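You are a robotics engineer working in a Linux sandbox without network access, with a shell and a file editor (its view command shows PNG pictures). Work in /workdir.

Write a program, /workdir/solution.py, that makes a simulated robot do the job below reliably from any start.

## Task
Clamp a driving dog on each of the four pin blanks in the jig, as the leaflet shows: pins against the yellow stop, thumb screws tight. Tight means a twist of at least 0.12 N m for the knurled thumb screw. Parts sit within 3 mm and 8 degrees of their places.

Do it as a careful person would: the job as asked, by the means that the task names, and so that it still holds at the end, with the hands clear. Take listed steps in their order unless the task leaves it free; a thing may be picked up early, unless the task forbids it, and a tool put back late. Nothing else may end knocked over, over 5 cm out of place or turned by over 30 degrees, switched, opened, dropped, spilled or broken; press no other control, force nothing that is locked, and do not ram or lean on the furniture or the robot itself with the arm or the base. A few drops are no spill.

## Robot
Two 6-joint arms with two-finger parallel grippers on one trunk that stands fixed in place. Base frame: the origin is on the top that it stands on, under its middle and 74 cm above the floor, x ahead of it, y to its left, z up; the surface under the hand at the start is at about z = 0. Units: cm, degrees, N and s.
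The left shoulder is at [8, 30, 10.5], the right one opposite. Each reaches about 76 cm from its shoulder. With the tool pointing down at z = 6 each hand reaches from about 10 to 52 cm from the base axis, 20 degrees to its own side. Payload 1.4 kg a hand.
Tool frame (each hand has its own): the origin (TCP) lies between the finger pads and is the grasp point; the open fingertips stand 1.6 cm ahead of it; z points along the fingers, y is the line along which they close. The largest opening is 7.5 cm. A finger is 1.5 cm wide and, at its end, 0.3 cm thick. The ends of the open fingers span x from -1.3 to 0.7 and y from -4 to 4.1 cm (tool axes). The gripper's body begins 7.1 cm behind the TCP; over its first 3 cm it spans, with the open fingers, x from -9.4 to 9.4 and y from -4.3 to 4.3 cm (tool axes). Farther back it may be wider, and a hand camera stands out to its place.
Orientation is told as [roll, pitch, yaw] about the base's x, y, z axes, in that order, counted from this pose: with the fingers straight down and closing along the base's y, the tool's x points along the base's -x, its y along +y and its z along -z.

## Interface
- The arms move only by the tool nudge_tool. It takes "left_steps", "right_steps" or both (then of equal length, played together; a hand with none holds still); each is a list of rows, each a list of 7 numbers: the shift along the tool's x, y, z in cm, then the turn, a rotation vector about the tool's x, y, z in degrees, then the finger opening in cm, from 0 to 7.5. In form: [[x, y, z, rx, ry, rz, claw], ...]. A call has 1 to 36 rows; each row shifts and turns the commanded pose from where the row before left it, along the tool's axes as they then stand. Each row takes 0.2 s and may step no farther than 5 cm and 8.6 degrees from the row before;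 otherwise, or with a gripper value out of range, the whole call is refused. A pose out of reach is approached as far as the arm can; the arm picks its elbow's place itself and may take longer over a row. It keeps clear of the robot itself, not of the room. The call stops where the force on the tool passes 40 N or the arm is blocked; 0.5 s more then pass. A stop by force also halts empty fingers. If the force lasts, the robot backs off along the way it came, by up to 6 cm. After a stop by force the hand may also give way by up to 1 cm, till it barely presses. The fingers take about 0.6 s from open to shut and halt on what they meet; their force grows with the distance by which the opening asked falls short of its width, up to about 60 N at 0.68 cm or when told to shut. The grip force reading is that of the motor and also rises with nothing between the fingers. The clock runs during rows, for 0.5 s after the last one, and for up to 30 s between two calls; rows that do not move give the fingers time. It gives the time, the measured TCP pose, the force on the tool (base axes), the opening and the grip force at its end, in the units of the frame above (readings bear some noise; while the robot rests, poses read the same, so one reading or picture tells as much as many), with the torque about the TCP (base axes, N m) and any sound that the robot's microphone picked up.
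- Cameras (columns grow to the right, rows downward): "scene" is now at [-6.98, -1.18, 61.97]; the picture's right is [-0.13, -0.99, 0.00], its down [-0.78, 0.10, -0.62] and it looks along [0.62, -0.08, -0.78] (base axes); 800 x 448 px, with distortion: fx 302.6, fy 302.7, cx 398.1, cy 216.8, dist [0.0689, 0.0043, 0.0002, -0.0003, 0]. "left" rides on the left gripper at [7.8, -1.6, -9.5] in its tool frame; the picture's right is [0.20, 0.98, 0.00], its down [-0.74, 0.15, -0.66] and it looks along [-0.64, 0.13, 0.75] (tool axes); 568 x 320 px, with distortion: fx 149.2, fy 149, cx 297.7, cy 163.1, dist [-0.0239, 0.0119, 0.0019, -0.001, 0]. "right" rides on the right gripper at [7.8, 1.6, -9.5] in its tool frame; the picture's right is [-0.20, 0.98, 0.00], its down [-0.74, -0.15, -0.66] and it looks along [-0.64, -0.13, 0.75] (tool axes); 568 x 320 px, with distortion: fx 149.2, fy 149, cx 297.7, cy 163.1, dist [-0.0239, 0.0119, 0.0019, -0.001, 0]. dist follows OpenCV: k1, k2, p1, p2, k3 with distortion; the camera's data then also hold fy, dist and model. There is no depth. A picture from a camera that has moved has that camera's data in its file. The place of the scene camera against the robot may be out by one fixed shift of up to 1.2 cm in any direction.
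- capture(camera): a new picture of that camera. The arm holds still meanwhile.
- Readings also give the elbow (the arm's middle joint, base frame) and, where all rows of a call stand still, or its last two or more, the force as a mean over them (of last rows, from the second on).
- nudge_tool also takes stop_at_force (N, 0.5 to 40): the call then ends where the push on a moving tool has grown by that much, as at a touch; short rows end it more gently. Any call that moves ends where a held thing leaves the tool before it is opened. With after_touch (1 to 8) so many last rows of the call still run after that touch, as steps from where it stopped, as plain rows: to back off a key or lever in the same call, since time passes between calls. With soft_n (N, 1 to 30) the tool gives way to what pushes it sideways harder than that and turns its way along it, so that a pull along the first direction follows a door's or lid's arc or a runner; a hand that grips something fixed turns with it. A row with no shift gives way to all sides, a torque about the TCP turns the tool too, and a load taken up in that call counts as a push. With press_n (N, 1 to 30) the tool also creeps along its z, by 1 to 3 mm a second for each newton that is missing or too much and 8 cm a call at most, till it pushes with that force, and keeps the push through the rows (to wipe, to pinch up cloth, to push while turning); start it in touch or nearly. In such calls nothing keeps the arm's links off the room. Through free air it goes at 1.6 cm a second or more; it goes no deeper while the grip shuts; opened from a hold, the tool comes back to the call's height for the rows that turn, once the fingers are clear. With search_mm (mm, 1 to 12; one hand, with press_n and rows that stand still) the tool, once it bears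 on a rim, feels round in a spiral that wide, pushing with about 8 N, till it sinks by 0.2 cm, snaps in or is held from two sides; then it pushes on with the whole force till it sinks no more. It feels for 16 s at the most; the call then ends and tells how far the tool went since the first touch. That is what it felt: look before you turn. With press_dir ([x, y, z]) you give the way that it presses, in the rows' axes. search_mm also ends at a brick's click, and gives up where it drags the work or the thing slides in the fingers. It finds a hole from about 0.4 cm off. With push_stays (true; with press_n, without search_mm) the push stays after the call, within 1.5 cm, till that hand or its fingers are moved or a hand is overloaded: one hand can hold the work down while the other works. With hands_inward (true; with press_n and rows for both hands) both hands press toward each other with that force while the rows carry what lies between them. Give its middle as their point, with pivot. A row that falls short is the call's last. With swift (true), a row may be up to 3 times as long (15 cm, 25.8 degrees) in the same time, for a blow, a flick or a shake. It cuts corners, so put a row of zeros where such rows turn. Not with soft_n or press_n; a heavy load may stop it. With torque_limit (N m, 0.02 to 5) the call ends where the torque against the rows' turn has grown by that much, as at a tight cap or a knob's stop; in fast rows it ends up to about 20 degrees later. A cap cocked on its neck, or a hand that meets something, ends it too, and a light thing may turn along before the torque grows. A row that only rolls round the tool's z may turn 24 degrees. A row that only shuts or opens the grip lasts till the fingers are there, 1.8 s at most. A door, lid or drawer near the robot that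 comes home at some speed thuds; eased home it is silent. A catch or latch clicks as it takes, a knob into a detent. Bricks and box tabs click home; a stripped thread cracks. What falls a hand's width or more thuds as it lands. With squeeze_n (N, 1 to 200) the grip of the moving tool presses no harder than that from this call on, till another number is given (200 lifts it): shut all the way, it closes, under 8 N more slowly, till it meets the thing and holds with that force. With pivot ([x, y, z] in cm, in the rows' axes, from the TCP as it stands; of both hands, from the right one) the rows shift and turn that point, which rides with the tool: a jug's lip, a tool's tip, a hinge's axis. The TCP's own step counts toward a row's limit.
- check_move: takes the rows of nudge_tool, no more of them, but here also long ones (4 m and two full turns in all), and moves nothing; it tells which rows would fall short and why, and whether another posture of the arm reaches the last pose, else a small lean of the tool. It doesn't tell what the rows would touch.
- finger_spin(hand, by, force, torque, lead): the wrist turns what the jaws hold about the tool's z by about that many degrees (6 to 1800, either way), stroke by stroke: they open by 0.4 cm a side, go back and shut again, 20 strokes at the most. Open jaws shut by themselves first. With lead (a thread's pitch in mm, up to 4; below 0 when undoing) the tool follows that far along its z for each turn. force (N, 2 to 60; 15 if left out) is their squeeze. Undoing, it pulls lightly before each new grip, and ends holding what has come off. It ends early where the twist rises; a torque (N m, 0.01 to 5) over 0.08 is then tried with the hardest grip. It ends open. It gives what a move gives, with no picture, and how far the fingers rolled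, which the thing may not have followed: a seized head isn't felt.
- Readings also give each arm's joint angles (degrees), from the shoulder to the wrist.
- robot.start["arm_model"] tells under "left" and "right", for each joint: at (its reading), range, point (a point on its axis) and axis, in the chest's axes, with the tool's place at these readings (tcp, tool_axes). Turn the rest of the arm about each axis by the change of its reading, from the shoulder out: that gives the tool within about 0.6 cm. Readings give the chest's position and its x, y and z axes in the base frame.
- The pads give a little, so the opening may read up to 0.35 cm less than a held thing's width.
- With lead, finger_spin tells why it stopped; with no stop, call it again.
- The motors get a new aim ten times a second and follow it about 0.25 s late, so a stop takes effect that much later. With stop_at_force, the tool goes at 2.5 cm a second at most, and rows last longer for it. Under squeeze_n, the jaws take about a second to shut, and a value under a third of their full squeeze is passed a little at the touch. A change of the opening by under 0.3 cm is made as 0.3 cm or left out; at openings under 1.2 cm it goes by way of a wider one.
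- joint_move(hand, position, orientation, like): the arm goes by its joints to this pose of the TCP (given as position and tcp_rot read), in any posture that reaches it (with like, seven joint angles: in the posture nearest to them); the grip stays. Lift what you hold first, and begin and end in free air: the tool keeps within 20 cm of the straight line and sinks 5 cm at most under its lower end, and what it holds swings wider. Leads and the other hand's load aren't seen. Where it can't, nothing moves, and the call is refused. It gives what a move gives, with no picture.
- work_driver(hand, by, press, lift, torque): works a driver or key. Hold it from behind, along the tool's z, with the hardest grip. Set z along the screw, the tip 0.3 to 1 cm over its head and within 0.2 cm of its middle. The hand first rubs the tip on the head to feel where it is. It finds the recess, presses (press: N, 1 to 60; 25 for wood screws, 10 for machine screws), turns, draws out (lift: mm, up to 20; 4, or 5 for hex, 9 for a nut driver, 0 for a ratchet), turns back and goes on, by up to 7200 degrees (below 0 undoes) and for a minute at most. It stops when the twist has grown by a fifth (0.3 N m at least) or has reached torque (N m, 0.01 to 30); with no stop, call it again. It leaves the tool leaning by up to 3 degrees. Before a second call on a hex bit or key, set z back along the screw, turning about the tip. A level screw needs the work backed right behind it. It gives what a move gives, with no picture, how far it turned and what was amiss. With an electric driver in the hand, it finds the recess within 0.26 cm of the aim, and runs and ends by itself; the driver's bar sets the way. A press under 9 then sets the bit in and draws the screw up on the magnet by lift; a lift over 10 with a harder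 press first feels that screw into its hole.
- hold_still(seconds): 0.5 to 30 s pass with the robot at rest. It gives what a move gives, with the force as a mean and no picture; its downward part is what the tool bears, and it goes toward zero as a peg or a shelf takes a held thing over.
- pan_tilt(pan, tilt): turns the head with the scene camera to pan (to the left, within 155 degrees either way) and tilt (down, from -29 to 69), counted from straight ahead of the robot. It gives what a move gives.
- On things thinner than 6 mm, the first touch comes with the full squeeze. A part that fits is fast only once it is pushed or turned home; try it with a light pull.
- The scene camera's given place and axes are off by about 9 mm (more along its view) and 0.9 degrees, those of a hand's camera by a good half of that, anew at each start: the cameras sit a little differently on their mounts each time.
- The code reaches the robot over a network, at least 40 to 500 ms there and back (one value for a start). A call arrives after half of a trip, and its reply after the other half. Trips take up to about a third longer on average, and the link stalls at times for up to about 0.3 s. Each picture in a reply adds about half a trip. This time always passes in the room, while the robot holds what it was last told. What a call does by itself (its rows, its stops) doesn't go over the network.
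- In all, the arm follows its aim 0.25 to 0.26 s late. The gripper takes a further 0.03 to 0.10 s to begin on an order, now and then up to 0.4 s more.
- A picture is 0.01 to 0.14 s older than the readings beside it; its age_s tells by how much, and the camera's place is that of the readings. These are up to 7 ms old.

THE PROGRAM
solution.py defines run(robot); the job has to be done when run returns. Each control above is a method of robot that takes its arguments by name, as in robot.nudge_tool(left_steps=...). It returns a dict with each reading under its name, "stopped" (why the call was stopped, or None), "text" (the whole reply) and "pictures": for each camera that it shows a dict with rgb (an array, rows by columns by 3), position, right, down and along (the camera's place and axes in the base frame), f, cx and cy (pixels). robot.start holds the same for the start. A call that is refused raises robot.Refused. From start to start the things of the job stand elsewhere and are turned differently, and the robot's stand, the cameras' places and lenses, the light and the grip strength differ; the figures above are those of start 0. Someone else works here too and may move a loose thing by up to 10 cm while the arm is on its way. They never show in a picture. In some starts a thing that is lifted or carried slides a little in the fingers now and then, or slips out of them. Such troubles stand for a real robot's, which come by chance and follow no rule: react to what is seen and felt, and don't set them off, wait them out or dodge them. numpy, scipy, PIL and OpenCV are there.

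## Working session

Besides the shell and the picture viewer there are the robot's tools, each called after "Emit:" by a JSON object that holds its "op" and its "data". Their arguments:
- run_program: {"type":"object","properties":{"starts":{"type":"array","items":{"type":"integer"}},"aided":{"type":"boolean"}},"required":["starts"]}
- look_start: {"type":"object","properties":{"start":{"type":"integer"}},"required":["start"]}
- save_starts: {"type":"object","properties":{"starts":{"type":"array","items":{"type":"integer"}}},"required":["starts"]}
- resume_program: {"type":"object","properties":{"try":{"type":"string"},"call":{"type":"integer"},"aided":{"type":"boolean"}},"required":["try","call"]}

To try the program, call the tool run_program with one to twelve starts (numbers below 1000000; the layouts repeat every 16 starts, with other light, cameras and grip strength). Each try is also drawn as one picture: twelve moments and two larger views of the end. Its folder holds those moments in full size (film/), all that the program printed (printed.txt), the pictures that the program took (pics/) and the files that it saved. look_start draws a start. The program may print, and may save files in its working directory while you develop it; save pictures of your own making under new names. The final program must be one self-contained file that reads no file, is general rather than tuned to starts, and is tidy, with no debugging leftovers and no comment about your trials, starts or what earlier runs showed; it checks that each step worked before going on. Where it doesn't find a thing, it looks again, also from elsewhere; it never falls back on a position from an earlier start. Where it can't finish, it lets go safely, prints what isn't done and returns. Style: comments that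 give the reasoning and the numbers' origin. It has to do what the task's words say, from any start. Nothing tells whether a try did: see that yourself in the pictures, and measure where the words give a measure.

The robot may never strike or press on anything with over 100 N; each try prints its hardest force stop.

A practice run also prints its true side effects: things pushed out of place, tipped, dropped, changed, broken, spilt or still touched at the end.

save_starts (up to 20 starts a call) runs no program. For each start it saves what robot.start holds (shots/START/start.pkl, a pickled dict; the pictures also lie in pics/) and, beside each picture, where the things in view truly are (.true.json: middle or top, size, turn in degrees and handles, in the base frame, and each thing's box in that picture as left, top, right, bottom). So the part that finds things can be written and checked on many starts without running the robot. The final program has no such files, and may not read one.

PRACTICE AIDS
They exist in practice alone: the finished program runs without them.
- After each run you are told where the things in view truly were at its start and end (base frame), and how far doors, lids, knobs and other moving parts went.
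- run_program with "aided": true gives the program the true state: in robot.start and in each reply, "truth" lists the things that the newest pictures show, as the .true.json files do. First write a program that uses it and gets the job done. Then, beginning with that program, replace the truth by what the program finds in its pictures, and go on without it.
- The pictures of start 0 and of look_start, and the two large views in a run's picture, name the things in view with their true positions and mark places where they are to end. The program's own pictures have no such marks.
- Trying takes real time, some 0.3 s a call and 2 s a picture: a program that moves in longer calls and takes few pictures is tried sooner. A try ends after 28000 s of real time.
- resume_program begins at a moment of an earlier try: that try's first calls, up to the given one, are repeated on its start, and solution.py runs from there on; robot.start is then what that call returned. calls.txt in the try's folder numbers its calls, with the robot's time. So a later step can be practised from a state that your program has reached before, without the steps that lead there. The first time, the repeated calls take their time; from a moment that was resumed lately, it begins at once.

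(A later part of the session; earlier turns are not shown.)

```bash
cd /workdir; cat src/g_arm.py src/h_room.py
```

```text
# ---------------------------------------------------------------------------------- the arms

def camera_pose(picture):
    axes = np.c_[picture['right'], picture['down'], picture['along']]
    return frame(picture['position'], Rotation.from_matrix(axes).as_matrix())


def finger_shape(width):
    """The fingers' outline as their own camera sees it."""
    tip, toe, knee, hip = (.49, .08, 1.61), (.6, .29, 1.52), (.66, .76, -1.31), (.7, 1.92, -4.2)
    heel, back = (-.73, .08, 1.62), (-4, .08, -2.88)
    lines = [(tip, toe), (toe, knee), (knee, hip)] + [(heel, tip), (back, heel)] * (width > 4.4)
    shape, seen = Shape(), np.array([1., 0, -1])
    for side in (-1, 1):
        for ends in (np.array(lines) + (0, width / 2, 0)) * (1, side, 1):
            shape.edges.append((*ends, seen, seen, False))
    shape.lumps.append(np.zeros((1, 4)))
    return shape.done()


# How far a command must lead each joint to move it down and up, at first; each move refines it.
LEAD = np.outer((-1, 1), (.45, 1.05, 1.05, .95, .7, .7))
# Friction grows with the load on a joint. The lead's factor with no load, and for each unit of it:
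IDLE, LOADED = np.array([1, .15, .1, .85, 1, 1]), np.array([0, .85, .95, 1.3, 0, 0])
BACK = 4.5  # an empty hand comes and goes along its fingers, from this far


class Arm:
    """An arm with its camera: where it truly is, and how to get it where it should be."""

    def __init__(self, robot, belief, side):
        self.robot, self.belief, self.side = robot, belief, side
        self.chain = Chain(robot.start, side)
        # The readings miss a zero offset, play in the gears and sag under the hand's weight in
        # each joint, and a small shift and tilt of the whole arm. The sizes were measured by
        # looking at the jig from many postures.
        self.offset = belief.add([1.2] * 6)
        self.play = belief.add([.03, .02, .02, .02, .03, .03])
        self.sag = belief.add([0, .3, .4, .7, 1, 2])
        belief.x[self.play], belief.x[self.sag] = (.13, .03, .01, .02, .04, .04), (0, .3, 0, 1.3, 1.9, 2.5)
        self.stand = Thing(belief, 'stand', belief, frame(self.chain.base), (.2, .2, .2, .7, .9, 0))
        self.lean = np.zeros(6)  # which end of its play each joint is at, from -1 to 1
        self.q, self.held = None, None
        self.read(robot.start)
        self.aim, self.rest = self.reading, self.q  # the commanded pose, and the same in angles
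        mount = inv(self.reading) @ camera_pose(robot.start['pictures'][side])
        self.eye = Thing(belief, 'camera', self, mount, [.45] * 3 + [.5] * 3)
        self.fingers = Thing(belief, 'fingers', self)
        self.claw = min(self.width, 7.5)
        self.lead = LEAD

    def read(self, reply):
        axes = Rotation.from_euler('xyz', reply[self.side + '_tcp_rot'], degrees=True).as_matrix()
        self.reading = frame(reply[self.side + '_position'], axes) @ DOWNWARD
        self.width, self.twist = reply[self.side + '_width'], reply[self.side + '_moment'][2]
        # The angles come in tenths of a degree, nearly a millimetre at the hand. The position
        # comes ten times finer, so it is used to sharpen them.
        q = np.array(reply[self.side + '_joint angles'])[JOINTS]
        trust = np.repeat((5., 1.), 3)
        slopes = self.chain.jacobian(q) * trust[:, None]
        miss = gap(self.chain.tool(q), self.reading) * trust
        self.note(q + np.linalg.solve(slopes.T @ slopes + np.eye(6), slopes.T @ miss))

    def note(self, q):
        """Follows the joints through their play; the error model ages as they move."""
        if self.q is not None:
            play = np.maximum(abs(self.belief.x[self.play]), .03)
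            self.lean = np.clip(self.lean + (q - self.q) / play, -1, 1)
            # No weight holds the base joint at one end of its play, so it is the least sure.
            self.loosen(np.minimum(np.sqrt(abs(q - self.q)) * (.1, .025, .025, .025, .03, .025), .15))
        self.q, self.load = q, self.weight(q)

    def loosen(self, spread):
        self.belief.loosen(self.offset, spread)

    def weight(self, q):
        """The lever of the hand's weight about each joint, in units of 30 cm."""
        points, axes, tool = self.chain.joints(q)
        return (np.cross(apply(tool, (-4, 0, -10)) - points, -UP) * axes).sum(1) / 30

    def error(self, lean, load):
        x = self.belief.x
        return x[self.offset] - x[self.play] * lean + x[self.sag] * load

    def angles(self):
        """The joints' true angles."""
        return self.q + self.error(self.lean, self.load)

    def footing(self):
        """What turns poses that the chain gives into true ones."""
        return self.stand.pose() @ frame(-self.chain.base)

    def pose(self):
        return self.footing() @ self.chain.tool(self.angles())

    def unknowns(self):
        return np.r_[self.offset, self.play, self.sag, self.stand.index]

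    def solve(self, poses):
        return self.chain.solve(inv(self.footing()) @ poses)

    def behind(self, pose, back=BACK):
        """The pose drawn back along the fingers, as far as the joints' limits allow."""
        poses = line(pose, pose @ shift(z=-back), 9)
        return poses[max(np.cumprod(self.chain.margin(self.solve(poses)) > 1).sum() - 1, 0)]

    def balls(self, postures, hand):
        centres, radii = self.chain.balls(postures, hand)
        return apply(self.footing(), centres), radii

    def hand(self, width, camera=True):
        """The hand's balls at an opening."""
        balls = HAND_BALLS[:, :4].copy()
        balls[:, 1] += HAND_BALLS[:, 4] * width / 2
        if camera:
            eye = self.eye.local()
            balls = np.r_[balls, [[*apply(eye, (0, 0, -.9)), 1.6], [3, eye[1, 3] / 2, -11, 1.2]]]
        return balls

    def send(self, commands, **options):
        """Sends joint commands as rows of tool steps, keeping exact track of the commanded pose."""
        rows = []
        for aim in self.chain.tool(np.array(commands)):
            count = int(max(norm(gap(self.aim, aim).reshape(2, 3)) / (4.95, 8.4))) + 1
            for part in line(self.aim, aim, count):
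                row = np.rint(gap(self.aim, part) * np.repeat((100, 10), 3)) / np.repeat((100, 10), 3)
                rows.append([*row.tolist(), float(self.claw)])
                self.aim = self.aim @ step(row)
        self.rest = commands[-1]
        for k in range(0, len(rows), 36):
            reply = self.robot.nudge_tool(**{self.side + '_steps': rows[k:k + 36]}, **options)
            if reply['stopped'] or 'out of reach' in reply['text']:
                self.read(reply)
                self.resync()
                raise Stopped(f"{self.side} arm: {reply['stopped'] or 'out of reach'}")
        return reply

    def resync(self):
        """After a stop the commanded pose is unknown; a move to where the hand stands sets it anew."""
        place = self.reading[:3, 3].tolist()
        axes = Rotation.from_matrix((self.reading @ DOWNWARD)[:3, :3]).as_euler('xyz', degrees=True)
        self.aim, self.rest = self.reading, self.q
        like = np.insert(self.q, 2, 0).tolist()
        with suppress(self.robot.Refused):
            self.read(self.robot.joint_move(hand=self.side, position=place, orientation=axes.tolist(), like=like))

    def check(self, postures):
        if self.chain.margin(np.array(postures)).min() < -5:
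            raise Trouble(f'that is out of reach of the {self.side} arm')

    def move(self, postures, hold=1, free=True, **options):
        """Leads the joints through true postures, one a row, and returns how far each fell short.

        A joint moves only while its command leads it by more than its friction takes, so the
        command runs ahead of each moving joint. In the last row it drops back, or the joint
        would creep on. In free air, what the joints fall short by corrects the lead.
        """
        self.check(postures)
        at, lean, way = self.angles(), self.lean, np.zeros(6)
        begin, command, commands, readings = self.q, self.rest, [], []
        for goal in postures:
            moving = abs(goal - at) > .03
            way = np.where(moving, np.sign(goal - at), way)
            at, lean = np.where(moving, goal, at), np.where(moving, way, lean)
            load = self.weight(goal)
            readings.append(at - self.error(lean, load))
            leads = self.lead * (IDLE + LOADED * abs(load))
            lead = np.where(way > 0, leads[1], leads[0])
            command = np.where(moving, readings[-1] + lead, command)
            commands.append(command)
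        rest = np.where(way == 0, command, readings[-1] + .3 * lead + .7 * leads.mean(0))
        reply = self.send(commands + [command] * hold + [rest], **options)
        for q in readings[:-1]:
            self.note(q)
        self.read(reply)
        short = (readings[-1] - self.q) * abs(way)
        if free:
            stuck = (abs(self.q - begin) < .04) & (short * way > 0)
            change = np.clip(.5 * short + .06 * way * stuck, -.25, .25)
            self.lead = np.clip(self.lead + change * np.array([way < 0, way > 0]), LEAD - 1, LEAD + 1)
        return short

    def glide(self, path, pace=1., **options):
        """Follows a chain of postures at an even speed, starting and ending gently."""
        self.check(path)
        path = np.r_[[self.angles()], path]
        tools = self.chain.tool(path)
        steps = np.array([norm(gap(a, b).reshape(2, 3)) for a, b in zip(tools, tools[1:])])
        # Near a stretched elbow the large joints race, which the robot takes for a blow.
        steps = np.c_[steps / (4.2, 7), abs(np.diff(path[:, 1:3], axis=0)) / 5]
        effort = np.r_[0, np.cumsum(steps.max(1) + 1e-6)] / pace
        count = int(effort[-1] + 1.8)
        speeds = np.minimum(np.minimum(np.arange(count) + 1, count - np.arange(count)), 2)
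        marks = np.cumsum(speeds) / speeds.sum() * effort[-1]
        return self.move(np.transpose([np.interp(marks, effort, joint) for joint in path.T]), **options)

    def straight(self, goal, pace=.3, **options):
        """Takes the tool to a pose along a straight line."""
        return self.glide(self.solve(line(self.pose(), goal, 8)), pace, **options)

    def lift(self, height):
        """Raises the tool straight up or, at the end of the arm's reach, by the shoulder alone."""
        goal = shift(z=height) @ self.pose()
        path = self.solve(line(self.pose(), goal, 8))
        self.glide(path if self.chain.margin(path).min() > -2 else [self.posture_for((0, 0, 0), goal[:3, 3], [1])], .2)

    def posture_for(self, point, target, joints):
        """The posture that brings a point of the tool nearest to a target by these joints alone."""
        q, target = self.angles(), apply(inv(self.footing()), target)
        for _ in range(4):
            points, axes, tool = self.chain.joints(q)
            tip = apply(tool, point)
            levers = np.radians(np.cross(axes, tip - points))[joints].T
            rows = [2] if len(joints) == 1 else [0, 1, 2]  # one joint alone only sets the height
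            q[joints] += np.linalg.lstsq(levers[rows], (target - tip)[rows], rcond=.05)[0]
        return q

    def place_of(self, point, q):
        return apply(self.footing() @ self.chain.tool(q), point)

    def trim(self, point, target, within, level=False):
        """Lines a point of the tool up with a target, and returns the miss that is left.

        Each joint slips in jerks of some 0.2 degrees. That is 2 mm for the large ones but under
        1 mm for the wrist, so the wrist does the aiming. The shoulder moves the hand almost
        straight up and down. It only follows if level is asked for; otherwise the aim is at
        the spot where the point will arrive once the shoulder alone lowers it.
        """
        begin = self.angles()
        for attempt in range(10):
            q = self.angles()
            miss = self.place_of(point, self.posture_for(point, target, [1])) - target
            high = level and abs(self.place_of(point, q)[2] - target[2]) > 1.5 * within
            if norm(miss) < within * (1 + attempt / 15) and not high or attempt == 9:
                return norm(miss)
            upright = self.pose()[2, 2] < -.45  # a level tool's wrist cannot move it outward
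            goal = self.posture_for(point, target, [1, 3 if upright else 2, 4])
            goal = np.where(abs(goal - q) > (9, 0, .6 * within, 1.2 * within, 1.5 * within, 9), goal, q)
            if not high:
                goal[1] = q[1]
            goal = np.clip(goal, begin - 3, begin + 3)  # more would mean that the hand is held up
            self.move([goal], hold=int(abs(goal - q).max() > .25))

    def relax(self):
        """Takes the push off whatever the hand touches."""
        self.read(self.send([self.q + self.lead.mean(0)] * 2))

    def grip(self, squeeze):
        """Shuts the fingers with a force and returns the opening they come to rest at."""
        self.claw = 0
        self.read(self.send([self.rest] * 4, squeeze_n=squeeze))
        return self.width

    def open(self, width):
        self.held = None
        for _ in range(2):
            if self.claw != width or abs(self.width - width) > .5:
                self.claw = width
                # While a push bends the wrist by 3 degrees, the robot calls its pose out of reach.
                with suppress(Stopped):
                    self.read(self.send([self.rest] * 2))


# ---------------------------------------------------------------------------- keeping clear

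FAR = 4.  # clearances beyond this are all the same
LEVERS = np.array([.75, .75, .6, .42, .3, .17])  # cm that the hand moves for a degree of each joint
TUCKED = (-28, 126, 80, 90)  # shoulder, elbow and wrist with the hand drawn in to 13 cm

BEARINGS = np.array([turn(z=yaw)[:2, 0] for yaw in range(0, 360, 15)]).T


def extent(centres, radii):
    """How far a set of balls reaches toward each bearing."""
    return (centres[..., :2] @ BEARINGS + radii[:, None]).max(-2)


def apart(a, a_radii, b, b_radii):
    """The least gap between two sets of balls, for each of many postures."""
    squares = norm(a)[..., None] ** 2 + norm(b)[:, None] ** 2 - 2 * a @ b.transpose(0, 2, 1)
    return (np.sqrt(abs(squares)) - a_radii[:, None] - b_radii).min((1, 2))


class Room:
    """What one arm has to keep clear of, and ways through it."""

    def __init__(self, bench, arm, width, skip=(), alone=False, loaded=False):
        self.arm, self.hand, self.open_to = arm, arm.hand(width), bench.open_to()
        if loaded and arm.held:
            balls = PART_BALLS[arm.held.kind]
            self.hand = np.r_[self.hand, np.c_[apply(arm.held.local(), balls[:, :3]), balls[:, 3]]]
        self.outer = (self.hand[:, 3] > .6) | (self.hand[:, 2] > 1)
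        # The leaflet is light and only roughly known, and the robot stops well short of itself.
        self.solids = []
        for thing in bench.things:
            if thing.known() and thing not in skip and thing is not arm.held:
                pose, pad = thing.pose(), 1.5 * (thing is bench.leaflet)
                self.solids += [(pose @ middle, half, round_, pad) for middle, half, round_ in thing.shape.bounds]
        self.balls = MAST + (0, 0, 0, 2)
        for other in bench.arms:
            if other is not arm:
                centres, radii = other.balls(other.angles(), other.hand(other.width)[::3])
                self.balls = np.r_[self.balls, np.c_[centres, radii + 5][:2 if alone else None]]
        self.middles = np.array([pose[:3, 3] for pose, *_ in self.solids]).reshape(-1, 3)
        self.extents = np.array([abs(pose[:3, :3]) @ half + pad for pose, half, _, pad in self.solids]).reshape(-1, 3)

    def clearance(self, postures, floor=0.):
        """The least distance from the arm to anything, for each posture."""
        centres, radii = self.arm.balls(postures, self.hand)
        links = len(LINK_BALLS)
        least = np.minimum((centres[:, links:, 2] - radii[links:]).min(1) - floor, FAR)
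        least = np.minimum(least, apart(centres[:, 2:], radii[2:], self.balls[None, :, :3], self.balls[:, 3]))
        # The robot keeps the hand off its own arm by the readings, up to 0.7 cm beyond these balls.
        # That gap is known exactly, so it counts threefold.
        own = self.arm.chain.balls(postures - self.arm.error(0, self.arm.load), self.hand[self.outer])[0]
        least = np.minimum(least, 3 * apart(own[:, links:], self.hand[self.outer, 3], own[:, :6], radii[:6] + .7))
        low, high = (centres - radii[:, None]).min(1) - FAR, (centres + radii[:, None]).max(1) + FAR
        for (pose, half, round_, pad), middle, extent in zip(self.solids, self.middles, self.extents):
            near = np.flatnonzero(((low < middle + extent) & (high > middle - extent)).all(1))
            which, ball = np.nonzero(centres[near, :, 2] - radii < middle[2] + extent[2] + FAR)
            if len(which):
                out = abs((centres[near[which], ball] - middle) @ pose[:3, :3])
                if round_:
                    out[:, 0], out[:, 1] = norm(out[:, :2]), 0
                out -= half
                np.minimum.at(least, near[which],
                              norm(np.maximum(out, 0)) + np.minimum(out.max(1), 0) - radii[ball] - pad)
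        return least

    def beyond(self, postures, limit):
        return (extent(*self.arm.balls(postures, self.hand)) - limit).max(1)

    def route(self, goal):
        """Postures that lead to the goal well clear of everything.

        The ends may lie in tight spots; the clearance asked for grows with the distance from them.
        The floor is raised by the height of a store that may not have been seen. A wall may stand
        wherever nothing is known to be, so the arm swings out no farther than the ends need.
        """
        ends = np.array([self.arm.angles(), goal])
        tight = self.clearance(ends, 3)
        limit = np.maximum(self.open_to, extent(*self.arm.balls(ends, self.hand)).max(0))
        for wanted, growth, slack in ((3.3, .25, .3), (2.2, .12, .3), (1.2, .05, 1), (.6, 0, 8)):
            def lack(postures):
                away = norm((postures[:, None] - ends) * LEVERS)
                needed = np.minimum((tight - .15 + growth * away).min(1), wanted)
                return np.maximum(needed - self.clearance(postures, 3), self.beyond(postures, limit) - slack)

            way = between(*ends)
            if lack(way).max() > 0:
                way = shortest_way(np.r_[ends, self.waypoints(ends)], lack)
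            if way is not None:
                return way
        raise Trouble(f'no clear way for the {self.arm.side} arm')

    def waypoints(self, ends):
        """Random postures about the straight way, mostly higher, and some with the hand drawn in."""
        rng = np.random.default_rng(0)
        share = np.clip(rng.uniform(-.3, 1.3, (600, 1)), 0, 1)
        nodes = ends[0] + share * (ends[1] - ends[0])
        spread = rng.uniform(.1, 1, share.shape) ** 2 * np.full(6, 30)
        nodes[::4, 1:5], spread[::4] = TUCKED, (8, 5, 5, 5, 5, 35)
        nodes += rng.normal((0, -.5, 0, 0, 0, 0), 1, nodes.shape) * spread
        return nodes[self.arm.chain.margin(nodes) > 3]


def between(a, b):
    return np.linspace(a, b, int(norm((b - a) * LEVERS) / 1.5) + 3)[1:]


def shortest_way(nodes, lack):
    """The shortest way from the first posture to the second by way of the others, or None.

    lack tells how much clearance postures are short of. Legs are checked only once they are wanted.
    """
    nodes = np.r_[nodes[:2], nodes[2:][lack(nodes[2:]) <= 0]]
    lengths = norm((nodes[:, None] - nodes) * LEVERS) + 1e-6
    costs, checked = lengths + 4, set()
    for _ in range(150):
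        before, chain = dijkstra(costs, indices=0, return_predecessors=True)[1], [1]
        while chain[0] > 0:
            chain.insert(0, before[chain[0]])
        if chain[0] < 0:
            break
        legs = {(a, b): between(nodes[a], nodes[b]) for a, b in zip(chain, chain[1:])}
        for leg in legs.keys() - checked:
            short = lack(legs[leg])
            if short.max() <= 0:
                checked.add(leg)
                continue
            # Other legs that pass close to the same spot would fail there too.
            away = norm((nodes - legs[leg][short.argmax()]) * LEVERS)[:, None] ** 2
            along = np.clip((away - away.T) / (2 * lengths) + lengths / 2, 0, lengths)
            passing = away - along * ((away - away.T) / lengths + lengths - along)
            costs[passing < (1.6 * short.max()) ** 2] = costs[leg] = 0
        if checked.issuperset(legs):
            return np.concatenate(list(legs.values()))
    return None
```

```bash
cd /workdir; cat src/f_plan_view.py src/i_grasp.py src/j_bench.py src/k_eyes.py
```

```text
CELL = .4
TABLE_X, TABLE_Y = np.arange(-6, 102, CELL), np.arange(-84, 60, CELL)  # all that the arms can reach
TABLE = np.dstack(np.broadcast_arrays(TABLE_X[:, None], TABLE_Y, 0))
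PADDED = (320, 384)


class TopView:
    """A picture laid out flat at a given height, to find things wherever they stand.

    Colours are taken as log ratios against the table's wood, which cancels the light's cast.
    """

    def __init__(self, view):
        self.view = view
        logs = np.log(cv2.GaussianBlur(view.image, (0, 0), .7) + 8)
        red, green, blue = cv2.split(logs)
        self.colours = np.dstack([logs.mean(2), red - blue, green - (red + blue) / 2])
        flat, seen = self.flat(0)
        near = norm(TABLE - (25, -15, 0)) < 40  # the table before the robot
        wood = flat[(seen > 0) & near]
        wood = wood[wood[:, 1] > .1]
        self.colours -= np.median(wood, 0) if len(wood) else (4.8, .4, .04)

    def flat(self, height):
        camera = self.view.eye.pose()
        grid = TABLE + UP * height
        points = apply(inv(camera), grid)
        coarse = grid[1::3, 1::3]
        seen = self.view.framed(points[1::3, 1::3])
        seen[seen] = ~self.view.hidden(coarse[seen])
        return sample(self.colours, self.view.pixels(points)), np.kron(seen, np.ones((3, 3), np.float32))

    def layer(self, name, height):
        """The spectrum of a colour's evidence: from -1 to 1, and 0 where the table isn't seen."""
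        flat, seen = self.flat(height)
        light, warm, green = cv2.split(flat)
        if name == 'lines':  # twice the direction across the edges, as cosine and sine
            soft = cv2.GaussianBlur(light, (0, 0), .5)
            slope = cv2.Sobel(soft, -1, 0, 1) + 1j * cv2.Sobel(soft, -1, 1, 0)
            twice = slope ** 2 / (abs(slope) ** 2 + .5)
            return rfft2(np.float32([twice.real, twice.imag]) * seen, PADDED)
        yes = {'blue': ramp(warm, -.4, -.6),
               'yellow': ramp(warm, .1, .35) * ramp(green, .08, .16),
               'white': ramp(light, 0, .25) * ramp(warm, -.15, -.27),
               'dark': ramp(light, -.35, -.8),
               'grey': ramp(warm, -.03, -.25)}[name]
        return rfft2((2 * yes - 1) * seen, PADDED)

    def candidates(self, marks, yaws, doubt):
        """The best poses on the table for a pattern of marks, as (score, pose), best first.

        A mark is (colour, height, points, weight); a full match scores about 1. What is taken
        off for an unlikely place is in doubt, and for an unlikely turn in yaws, as (yaw, doubt).
        """
        layers = {key: self.layer(*key) for key in {mark[:2] for mark in marks}}
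        best, best_yaw = np.full(doubt.shape, -9.), 0
        for yaw, odd in yaws:
            kernels, spectrum = {key: np.zeros(PADDED, np.float32) for key in layers}, 0
            for name, height, points, weight in marks:
                cells = np.rint(points @ turn(z=yaw)[:2, :2].T / CELL).astype(int)
                np.add.at(kernels[name, height], tuple(-cells.T), weight / len(cells))
            for key, layer in layers.items():
                if key[0] == 'lines':
                    layer = np.tensordot(np.float32(turn(z=2 * yaw)[:2, 0]), layer, 1)
                spectrum = spectrum + layer * rfft2(kernels[key])
            score = irfft2(spectrum, PADDED)[:len(TABLE_X), :len(TABLE_Y)] - doubt - odd
            best_yaw, best = np.where(score > best, yaw, best_yaw), np.maximum(best, score)
        while True:
            i, j = np.unravel_index(best.argmax(), best.shape)
            yield best[i, j], shift(TABLE_X[i], TABLE_Y[j]) @ turn(z=best_yaw[i, j])
            best[max(i - 8, 0):i + 9, max(j - 8, 0):j + 9] = -9


def patch(x0, x1, y0, y1):
    return np.mgrid[x0:x1 + .01:.25, y0:y1 + .01:.25].reshape(2, -1).T


def band(inner, outer):
    points = patch(-outer, outer, -outer, outer)
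    return points[(norm(points) >= inner) & (norm(points) <= outer)]


def pattern(kind, places):
    """Marks by which a thing shows from above; places are the poses of the parts that it holds."""
    def around(points):
        return np.concatenate([points + place[:2, 3] for place in places])

    if kind == 'jig':
        border = np.r_[patch(-15.5, -14, -16, 16), patch(-13, 3, 17, 18.5), patch(-13, 3, -18.5, -17)]
        return [('blue', .9, patch(-12.5, 0, -15.5, 15.5), .5), ('blue', .9, border, -.2),
                ('yellow', 5.3, patch(2.2, 3, -12.5, 12.5), .3)]
    if kind == 'leaflet':
        def strips(name, height, weight, *spans):
            y = sheet_at(height)
            return name, height, np.concatenate([patch(*span, y, y) for span in spans]), weight

        sides = (-25, -22), (22, 25)
        return [strips('white', 1, .15, (-20, 20)), strips('white', 11, .15, (-20, 20)),
                strips('white', 22, .15, (-20, 20)), strips('white', 29, -.1, (-20, 20)),
                strips('white', 1, -.05, *sides), strips('white', 11, -.05, *sides),
                strips('white', 22, -.05, *sides), ('white', 1, patch(-20, 20, -14, -11.5), -.1),
                strips('blue', 16.5, .08, (-17, -11)), strips('blue', 5.4, .12, (-3, 3), (9, 19))]
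    if kind == 'pin rest':
        return [('lines', 2.6, around(patch(-.6, .6, -7, 7)), 2),
                ('lines', 2.6, around(np.r_[patch(1.8, 2.4, -7, 7), patch(-2.4, -1.8, -7, 7)]), -2)]
    name, height, size = ('grey', 5.3, 1) if kind == 'dog block' else ('dark', 2.9, .8)
    return [(name, height, around(band(0, size)), .5), (name, height, around(band(2.2, 3.1)), -.5)]


# --------------------------------------------------------------------------- choosing a grasp

# Where a loose part can be held by its tail or shank, as (distance below its origin, turn about that).
STEMS = {'dog': [(down, yaw) for down in (2.7, 3.5) for yaw in range(0, 180, 15)], 'screw': [(1.6, 0)], 'pin': []}


def grips(kind, loose=False):
    """The ways to hold a part, as (tool pose in the part's frame, width held, opening, cost).

    The tool may lean about the line along which it closes; upright is best, since the camera
    then looks down the way that the part will go. A loose part may have to be taken from any
    side, and by the fingers' very ends or corners, as there is no room under it.
    """
    options, most = [], 180 if loose else 67.5
    ends = [(shift(x, 0, -depth), 6 * abs(x - .1) + 1) for x, depth in ((.1, 1.25), (-.25, 1.3), (.5, 1.3))] * loose
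    for lean in np.arange(-most, most + 1, 7.5):
        tilted, cost = DOWNWARD @ turn(y=lean), (lean / 35) ** 2
        options += [(shift(z=-down) @ turn(z=yaw) @ tilted @ end, .6, 1.7, 30 + more)
                    for down, yaw in STEMS[kind] for end, more in ends[:2]]
        if kind == 'dog':
            # Flat pads on the ring's faces square it up; the tips stay above the jig's cheeks.
            options.append((turn(z=90) @ tilted @ shift(.2, 0, -1.2), 1.38, 2.5, cost))
            options += [(turn(x=roll) @ tilted @ end, 3.4, 4.5, cost + more + 3 + abs(roll) / 15)
                        for roll in (-30, -15, 0, 15, 30) for end, more in [(shift(.1, 0, -.8), 0)] + ends]
        elif kind == 'screw':
            # The tips reach just past the head's underside, which is 5 mm above the block.
            options += [(tilted @ end, 2 * HEAD_RADIUS, 3.2, cost + more)
                        for end, more in [(shift(.1, 0, -1), 0), (shift(.1, 0, -1.25), .75)] + ends[1:]]
        elif abs(lean) < 70:
            # A pin is best held in the middle; its end is for when nothing else is within reach.
            options += [(shift(along) @ tilted @ end, 2 * PIN_RADIUS, 2.3, cost + more + (along / 2) ** 2)
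                        for along in (-6.2, -2.4, -1.6, -.8, 0, .8, 1.6, 2.4, 6.2)
                        for end, more in [(shift(.1, 0, -1), 0)] + ends]
    return options


def twins(kind):
    """The turns that leave a part looking the same, and the cost of each."""
    if kind == 'dog':
        return [(turn(z=yaw), 0) for yaw in (0, 180)]
    if kind == 'screw':
        return [(turn(z=yaw), 0) for yaw in range(0, 360, 10)]
    return [(turn(z=yaw) @ turn(x=roll), (roll / 30) ** 2) for yaw in (0, 180) for roll in range(-63, 64, 9)]


def grasp_costs(room, place, turns, holds, path=(), spare=0., back=BACK):
    """The cost of having a part at a place, for each hold (rows) and each of its turns (columns).

    The hand must get there along its fingers, and also have room with the part at the poses in path.
    """
    arm = room.arm
    tools, *carried = [pose @ np.array([t for t, _ in turns]) @ holds[:, None] for pose in (place, *path)]
    ways = [tools, tools @ shift(z=-back / 2), tools @ shift(z=-back), *carried]
    postures = arm.solve(np.array(ways))
    margin = arm.chain.margin(postures).min(0)
    cost = np.where(margin > 3, 6 / np.maximum(margin, 3) + [c for _, c in turns], np.inf)
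    # A wrist bent far aside aims coarsely; a stretched elbow swings wide for a small step.
    cost += np.nan_to_num(((postures[0, ..., 4] - 90) / 45) ** 2 + (30 / postures[0, ..., 2]) ** 2)
    least = np.full(cost.shape, FAR)
    for way, needed in zip(postures, [.15, .25, .6] + [.15 + (way - place)[2, 3] / 10 for way in path]):
        fine = np.isfinite(cost)
        if fine.any():
            least[fine] = np.minimum(least[fine], room.clearance(way[fine]) - needed - spare)
            cost[least < 0] = np.inf
    return cost + 2 * np.exp(-abs(least) / .25)


def snapped(kind, width):
    """How shutting fingers move a part: to their middle, and square to their pads."""
    def snap(pose):
        axis, closing = pose[:3, 2 if kind == 'screw' or width < 1 else 0], np.array([0., 1, 0])
        flat = kind == 'dog' and 1 < width < 2
        goal = closing * np.sign(axis[1]) if flat else unit(axis * (1, 0, 1))
        swing = np.cross(axis, goal)
        axes = turn(*unit(swing) * angle(axis, goal))[:3, :3] @ pose[:3, :3]
        squared = [axes[0], axes[2]] if flat else [np.cross(goal, closing) @ axes]
        fixed = [np.r_[axes[1], 0, 0, 0]] + [np.r_[0, 0, 0, v] for v in squared]
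        return frame(pose[:3, 3] * (1, 0, 1), axes), np.array(fixed)
    return snap


# --------------------------------------------------------------------------- finding the things

ON_TABLE = np.array([1, 1, .03, .05, .05, 5])  # a thing that stands flat can only slide and turn
IN_STORE = {'dog': (.05, .05, .03, 1, 1, 3), 'pin': (.15, .06, .03, 0, .2, .6),
            'screw': (.05, .05, .03, 1.5, 1.5, 0)}
SYMMETRY = {'jig': 360, 'leaflet': 360, 'dog block': 180, 'pin rest': 180, 'screw block': 90}
MAST = np.array([(0, 0, 1, 6.3), (-1, 0, 6, 4.5)] + [(-z / 4, 0, z, 3.3) for z in range(10, 45, 4)])


class Bench:
    """The robot and the things before it, as far as they are known."""

    def __init__(self, robot):
        self.robot, self.belief, self.dice = robot, Belief(), np.random.default_rng(0)
        belief = self.belief
        self.arms = [Arm(robot, belief, side) for side in ('left', 'right')]
        head = Thing(belief, 'head', belief, spread=[.6] * 3 + [0] * 3)
        self.overhead = Thing(belief, 'camera', head, spread=[.5, .5, .8, .6, .6, .6])
        self.jig, self.leaflet = Thing(belief, 'jig'), Thing(belief, 'leaflet')
        self.stores = {kind: Thing(belief, name) for kind, name in STORES.items()}
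        self.parts = {kind: [Thing(belief, kind, store, place, IN_STORE[kind]) for place in PLACES[kind]]
                      for kind, store in self.stores.items()}
        self.things = [self.jig, self.leaflet, *self.stores.values(), *sum(self.parts.values(), [])]
        # No wall stands where the arms were at first, nor within elbow room of their bases.
        self.unwalled = [extent(*arm.balls(arm.angles(), arm.hand(arm.width))) for arm in self.arms]
        self.unwalled.append(extent(np.array([arm.chain.base for arm in self.arms]), np.full(2, 16)))

    def open_to(self):
        """How far toward each bearing there is no wall. Walls aren't sought in the pictures."""
        places = [thing.pose()[:2, 3] for thing in (self.jig, *self.stores.values()) if thing.known()]
        return np.max(self.unwalled + [place @ BEARINGS + 5 for place in places], 0)

    def group(self, thing):
        """The thing and the parts that rest on it."""
        return [thing] + [part for part in self.things if part.parent is thing]

    def view(self, arm=None, picture=None):
        """A new picture from an arm's camera or, with no arm, from the head's."""
        name = arm.side if arm else 'scene'
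        picture = picture or self.robot.capture(camera=name)['pictures'][name]
        if not arm:
            self.overhead.nominal = camera_pose(picture)
        centres, radii = [MAST[:, :3]], [MAST[:, 3]]
        for other in self.arms:
            c, r = other.balls(other.angles(), other.hand(other.width, other is not arm))
            if other is arm:  # its own hand is known to the pixel, and its links are behind it
                c, r = np.delete(c, range(7, 14), 0), np.delete(r, range(7, 14)) + .17
            centres.append(c)
            radii.append(r + (other is not arm))
        balls = np.concatenate(centres), np.concatenate(radii)
        return View(picture, arm.eye if arm else self.overhead, self.things, balls)

    def find(self, thing, view):
        """Seeks a thing that stands on the table all over a picture; tells whether it was found."""
        before = thing.parent and thing.local()
        group, kind = self.group(thing), thing.kind
        thing.parent = None
        doubt, yaws = np.zeros(TABLE.shape[:2]), [(yaw, 0) for yaw in range(0, SYMMETRY[kind], 6)]
        for other in (self.jig, *self.stores.values()):
            if other.known():
                middle, half, _ = other.shape.hull
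                doubt += 9 * (abs(apply(inv(other.pose() @ middle), TABLE)) < half + 3)[..., :2].all(2)
        if before is not None:  # it is moved by 10 cm at most, and its last parts don't tell its turn
            doubt += .15 * ramp(norm(TABLE - before[:3, 3]), 12, 25)
            heading = gap(np.eye(4), before)[5]
            yaws = [(heading + yaw, min(abs(yaw) / 300, .1)) for yaw in range(-180, 180, 6)]
        marks = pattern(kind, [part.nominal for part in group[1:]])
        spread, best = ON_TABLE * (1 if thing is self.jig or len(group) == 5 else 2), None
        for _, (score, place) in zip(range(3), TopView(view).candidates(marks, yaws, doubt)):
            if score < .15 or best and score < .7 * best[2]:
                break
            # Four dogs stand in a square, but their block and their rings are not square.
            for pose in (place, place @ turn(z=90))[:1 + (kind == 'dog block' and len(group) == 5)]:
                thing.put(self.belief, pose, spread)
                fit = view.fit(group)
                # Clutter can pass either test, but it doesn't do well in both.
                likely = fit.count > 60 and fit.quality + min(score, .5) > 1.05
                if likely and (not best or fit.merit() > best[0].merit()):
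                    best = fit, pose, score
        if best:
            thing.put(self.belief, best[1], ON_TABLE * (9, 9, 1, 1, 1, 4))
            view.accept(thing, best[0])
        elif before is None:
            thing.parent = None
        else:
            thing.put(self.belief, before, ON_TABLE)
        return bool(best)
# ------------------------------------------------------------------------ looking and moving

# The share of an outline's points that lie on edges. Chance alone gives up to 0.25 at a given
# place, and up to 0.45 at the best place that a search can find. A store that has been moved
# still matches in part where it was, so it must do somewhat better than a small part.
SEEN, STILL_THERE, FOUND = .33, .4, .5
# Hands drawn in, as (distance from the arm's base, height, lean of the fingers from straight down).
LOOKOUTS, UPRIGHT = [(18, 18, 15), (25, 22, 25)], (26, 60, 90)


class Worker(Bench):
    """Moves the arms about the bench and keeps the estimate true by looking."""

    def spot(self, view, thing, *spreads, group=None, doubted=None):
        """Fits a thing where it is believed to be or, if that fits better, moved by a spread.

        With doubted, it is that arm's errors that are spread instead.
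        """
        cov, best = self.belief.cov, None
        for k, spread in enumerate((0, *spreads)):
            self.belief.cov = cov.copy()
            (doubted or thing).loosen(spread)
            fit = view.fit(group or [thing])
            merit = fit.merit() - k * (2 + .04 * fit.count)
            needed = FOUND if k else SEEN if thing.kind in STORES else STILL_THERE
            if fit.quality > needed and (not best or merit > best[0]):
                best = merit, fit, self.belief.cov
            if fit.quality > .75:
                break
        self.belief.cov = best[2] if best else cov
        if best:
            view.accept(thing, best[1])

    def look(self, arm, picture=None):
        """A view from a hand. Its fingers tell how its camera sits on it."""
        view = self.view(arm, picture)
        if not arm.held:
            arm.fingers.shape = finger_shape(arm.width)
            self.spot(view, arm.fingers)
        return view

    def room(self, arm, **options):
        return Room(self, arm, max(arm.width, arm.claw), loaded=True, **options)

    def go(self, arm, posture):
        arm.check(posture)
        arm.glide(self.room(arm).route(posture))

    def stand_off(self, arm, pose):
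        """A posture back from a pose that is safe while the arm may still be 2 cm wrong."""
        poses = np.array([shift(z=up) @ pose @ shift(z=-back) for up in (0, 2, 4, 6) for back in (0, 2, 4, 6, 9)])
        postures = arm.solve(poses)
        worth = np.minimum(self.room(arm).clearance(np.nan_to_num(postures)), 3.5) - norm(poses[:, :3, 3] - pose[:3, 3]) / 10
        return postures[np.argmax(np.where(arm.chain.margin(postures) > 3, worth, -99))]

    def folded(self, arm, folds):
        """The postures with the hand drawn in that are clear of all things and of any wall."""
        poses = [shift(*arm.chain.base[:2]) @ turn(z=yaw) @ shift(reach, 0, height) @ turn(y=-lean) @ DOWNWARD
                 for yaw in range(-100, 101, 10) for reach, height, lean in folds]
        postures, room = arm.solve(np.array(poses)), self.room(arm)
        postures = postures[arm.chain.margin(postures) > 3]
        clearance = np.minimum(room.clearance(postures), 3.5 - room.beyond(postures, room.open_to))
        return postures[clearance >= min(3.5, clearance.max())]

    def park(self, arm, places):
        """Folds an arm away from the places where the other will work, which then stands 32 cm tall."""
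        postures = np.r_[[arm.angles()], self.folded(arm, LOOKOUTS + [UPRIGHT])]
        away = arm.chain.tool(postures)[:, None, :3, 3] - np.array(places) * (1, 1, 0)
        away[..., 2] = np.maximum(away[..., 2] - 32, 0)
        best = np.argmax(np.minimum(norm(away).min(1), 28) - norm((postures - arm.angles()) * LEVERS) / 10)
        if norm(postures[best] - postures[0]) > 5:
            self.go(arm, postures[best])

    def make_room(self, arm, *places):
        self.park(self.arms[arm is self.arms[0]], [self.heart(), *places])

    def lookouts(self):
        """Ever new views: from the head, from the hands, and with each arm folded in and swung about."""
        yield self.view()
        for arm in self.arms:
            yield self.look(arm)
        used = {arm: [] for arm in self.arms}
        for _ in range(4):
            for arm in sorted(self.arms, key=lambda arm: norm(arm.chain.base - self.heart())):
                postures = self.folded(arm, LOOKOUTS)
                swing = abs(postures[:, :1] - [arm.q[0], *used[arm]])
                fresh = (swing[:, 1:] > 25).all(1)
                if fresh.any():
                    self.go(arm, postures[fresh][swing[fresh, 0].argmin()])
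                    used[arm].append(arm.q[0])
                    yield self.view()
                    yield self.look(arm)
        pan, tilt = self.robot.start['head pan, tilt']
        for aside in (35, -35, 0):
            self.robot.pan_tilt(pan=pan + aside, tilt=tilt - abs(aside) / 3)
            yield self.view()

    def close_views(self, point, count):
        """Views of a spot from 11 cm beyond the open fingers, each from another side."""
        yaws = np.repeat(np.arange(0, 360, 20), 6)
        leans = np.tile(np.arange(-60, 41, 20), 18)
        poses = np.array([frame(point) @ turn(z=yaw) @ turn(y=lean) @ DOWNWARD @ shift(-1.5, 0, -11)
                          for yaw, lean in zip(yaws, leans)])
        for arm in sorted(self.arms, key=lambda arm: norm(arm.chain.base - point)):
            postures = arm.solve(poses)
            fine = arm.chain.margin(postures) > 5
            fine[fine] = self.room(arm, alone=True).clearance(postures[fine]) > 2
            while fine.any() and count:
                self.make_room(arm, point)
                effort = norm((postures - arm.angles()) * LEVERS) + abs(leans) + self.dice.uniform(0, 20, len(leans))
                best = np.where(fine, effort, np.inf).argmin()
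                self.go(arm, postures[best])
                if not arm.held and self.room(arm).clearance(arm.angles()[None])[0] > 3:
                    arm.open(7.5)
                yield self.look(arm)
                fine &= np.cos(np.radians(yaws - yaws[best])) < .55
                count -= 1

    def heart(self):
        return self.jig.pose()[:3, 3] if self.jig.known() else np.zeros(3)

    def seek(self, things):
        """Looks from one place after another till all these things are found."""
        things = list(things)
        for view in self.lookouts() if things else ():
            if not self.leaflet.known():
                self.find(self.leaflet, view)
            things = [thing for thing in things if not self.find(thing, view)]
            if not things:
                break
        if things:
            raise Trouble('not found: ' + ', '.join(thing.kind for thing in things))

    def survey(self):
        start = self.robot.start['pictures']
        for arm in self.arms:
            self.look(arm, start[arm.side])
        view = self.view(None, start['scene'])
        missing = [thing for thing in (self.jig, self.leaflet, *self.stores.values()) if not self.find(thing, view)]
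        if self.leaflet in missing:  # it is tall and easily toppled, so look farther out for it too
            missing.remove(self.leaflet)
            pan, tilt = self.robot.start['head pan, tilt']
            self.robot.pan_tilt(pan=pan, tilt=tilt - 20)
            self.find(self.leaflet, self.view())
            self.robot.pan_tilt(pan=pan, tilt=tilt)
        self.seek(missing)
```

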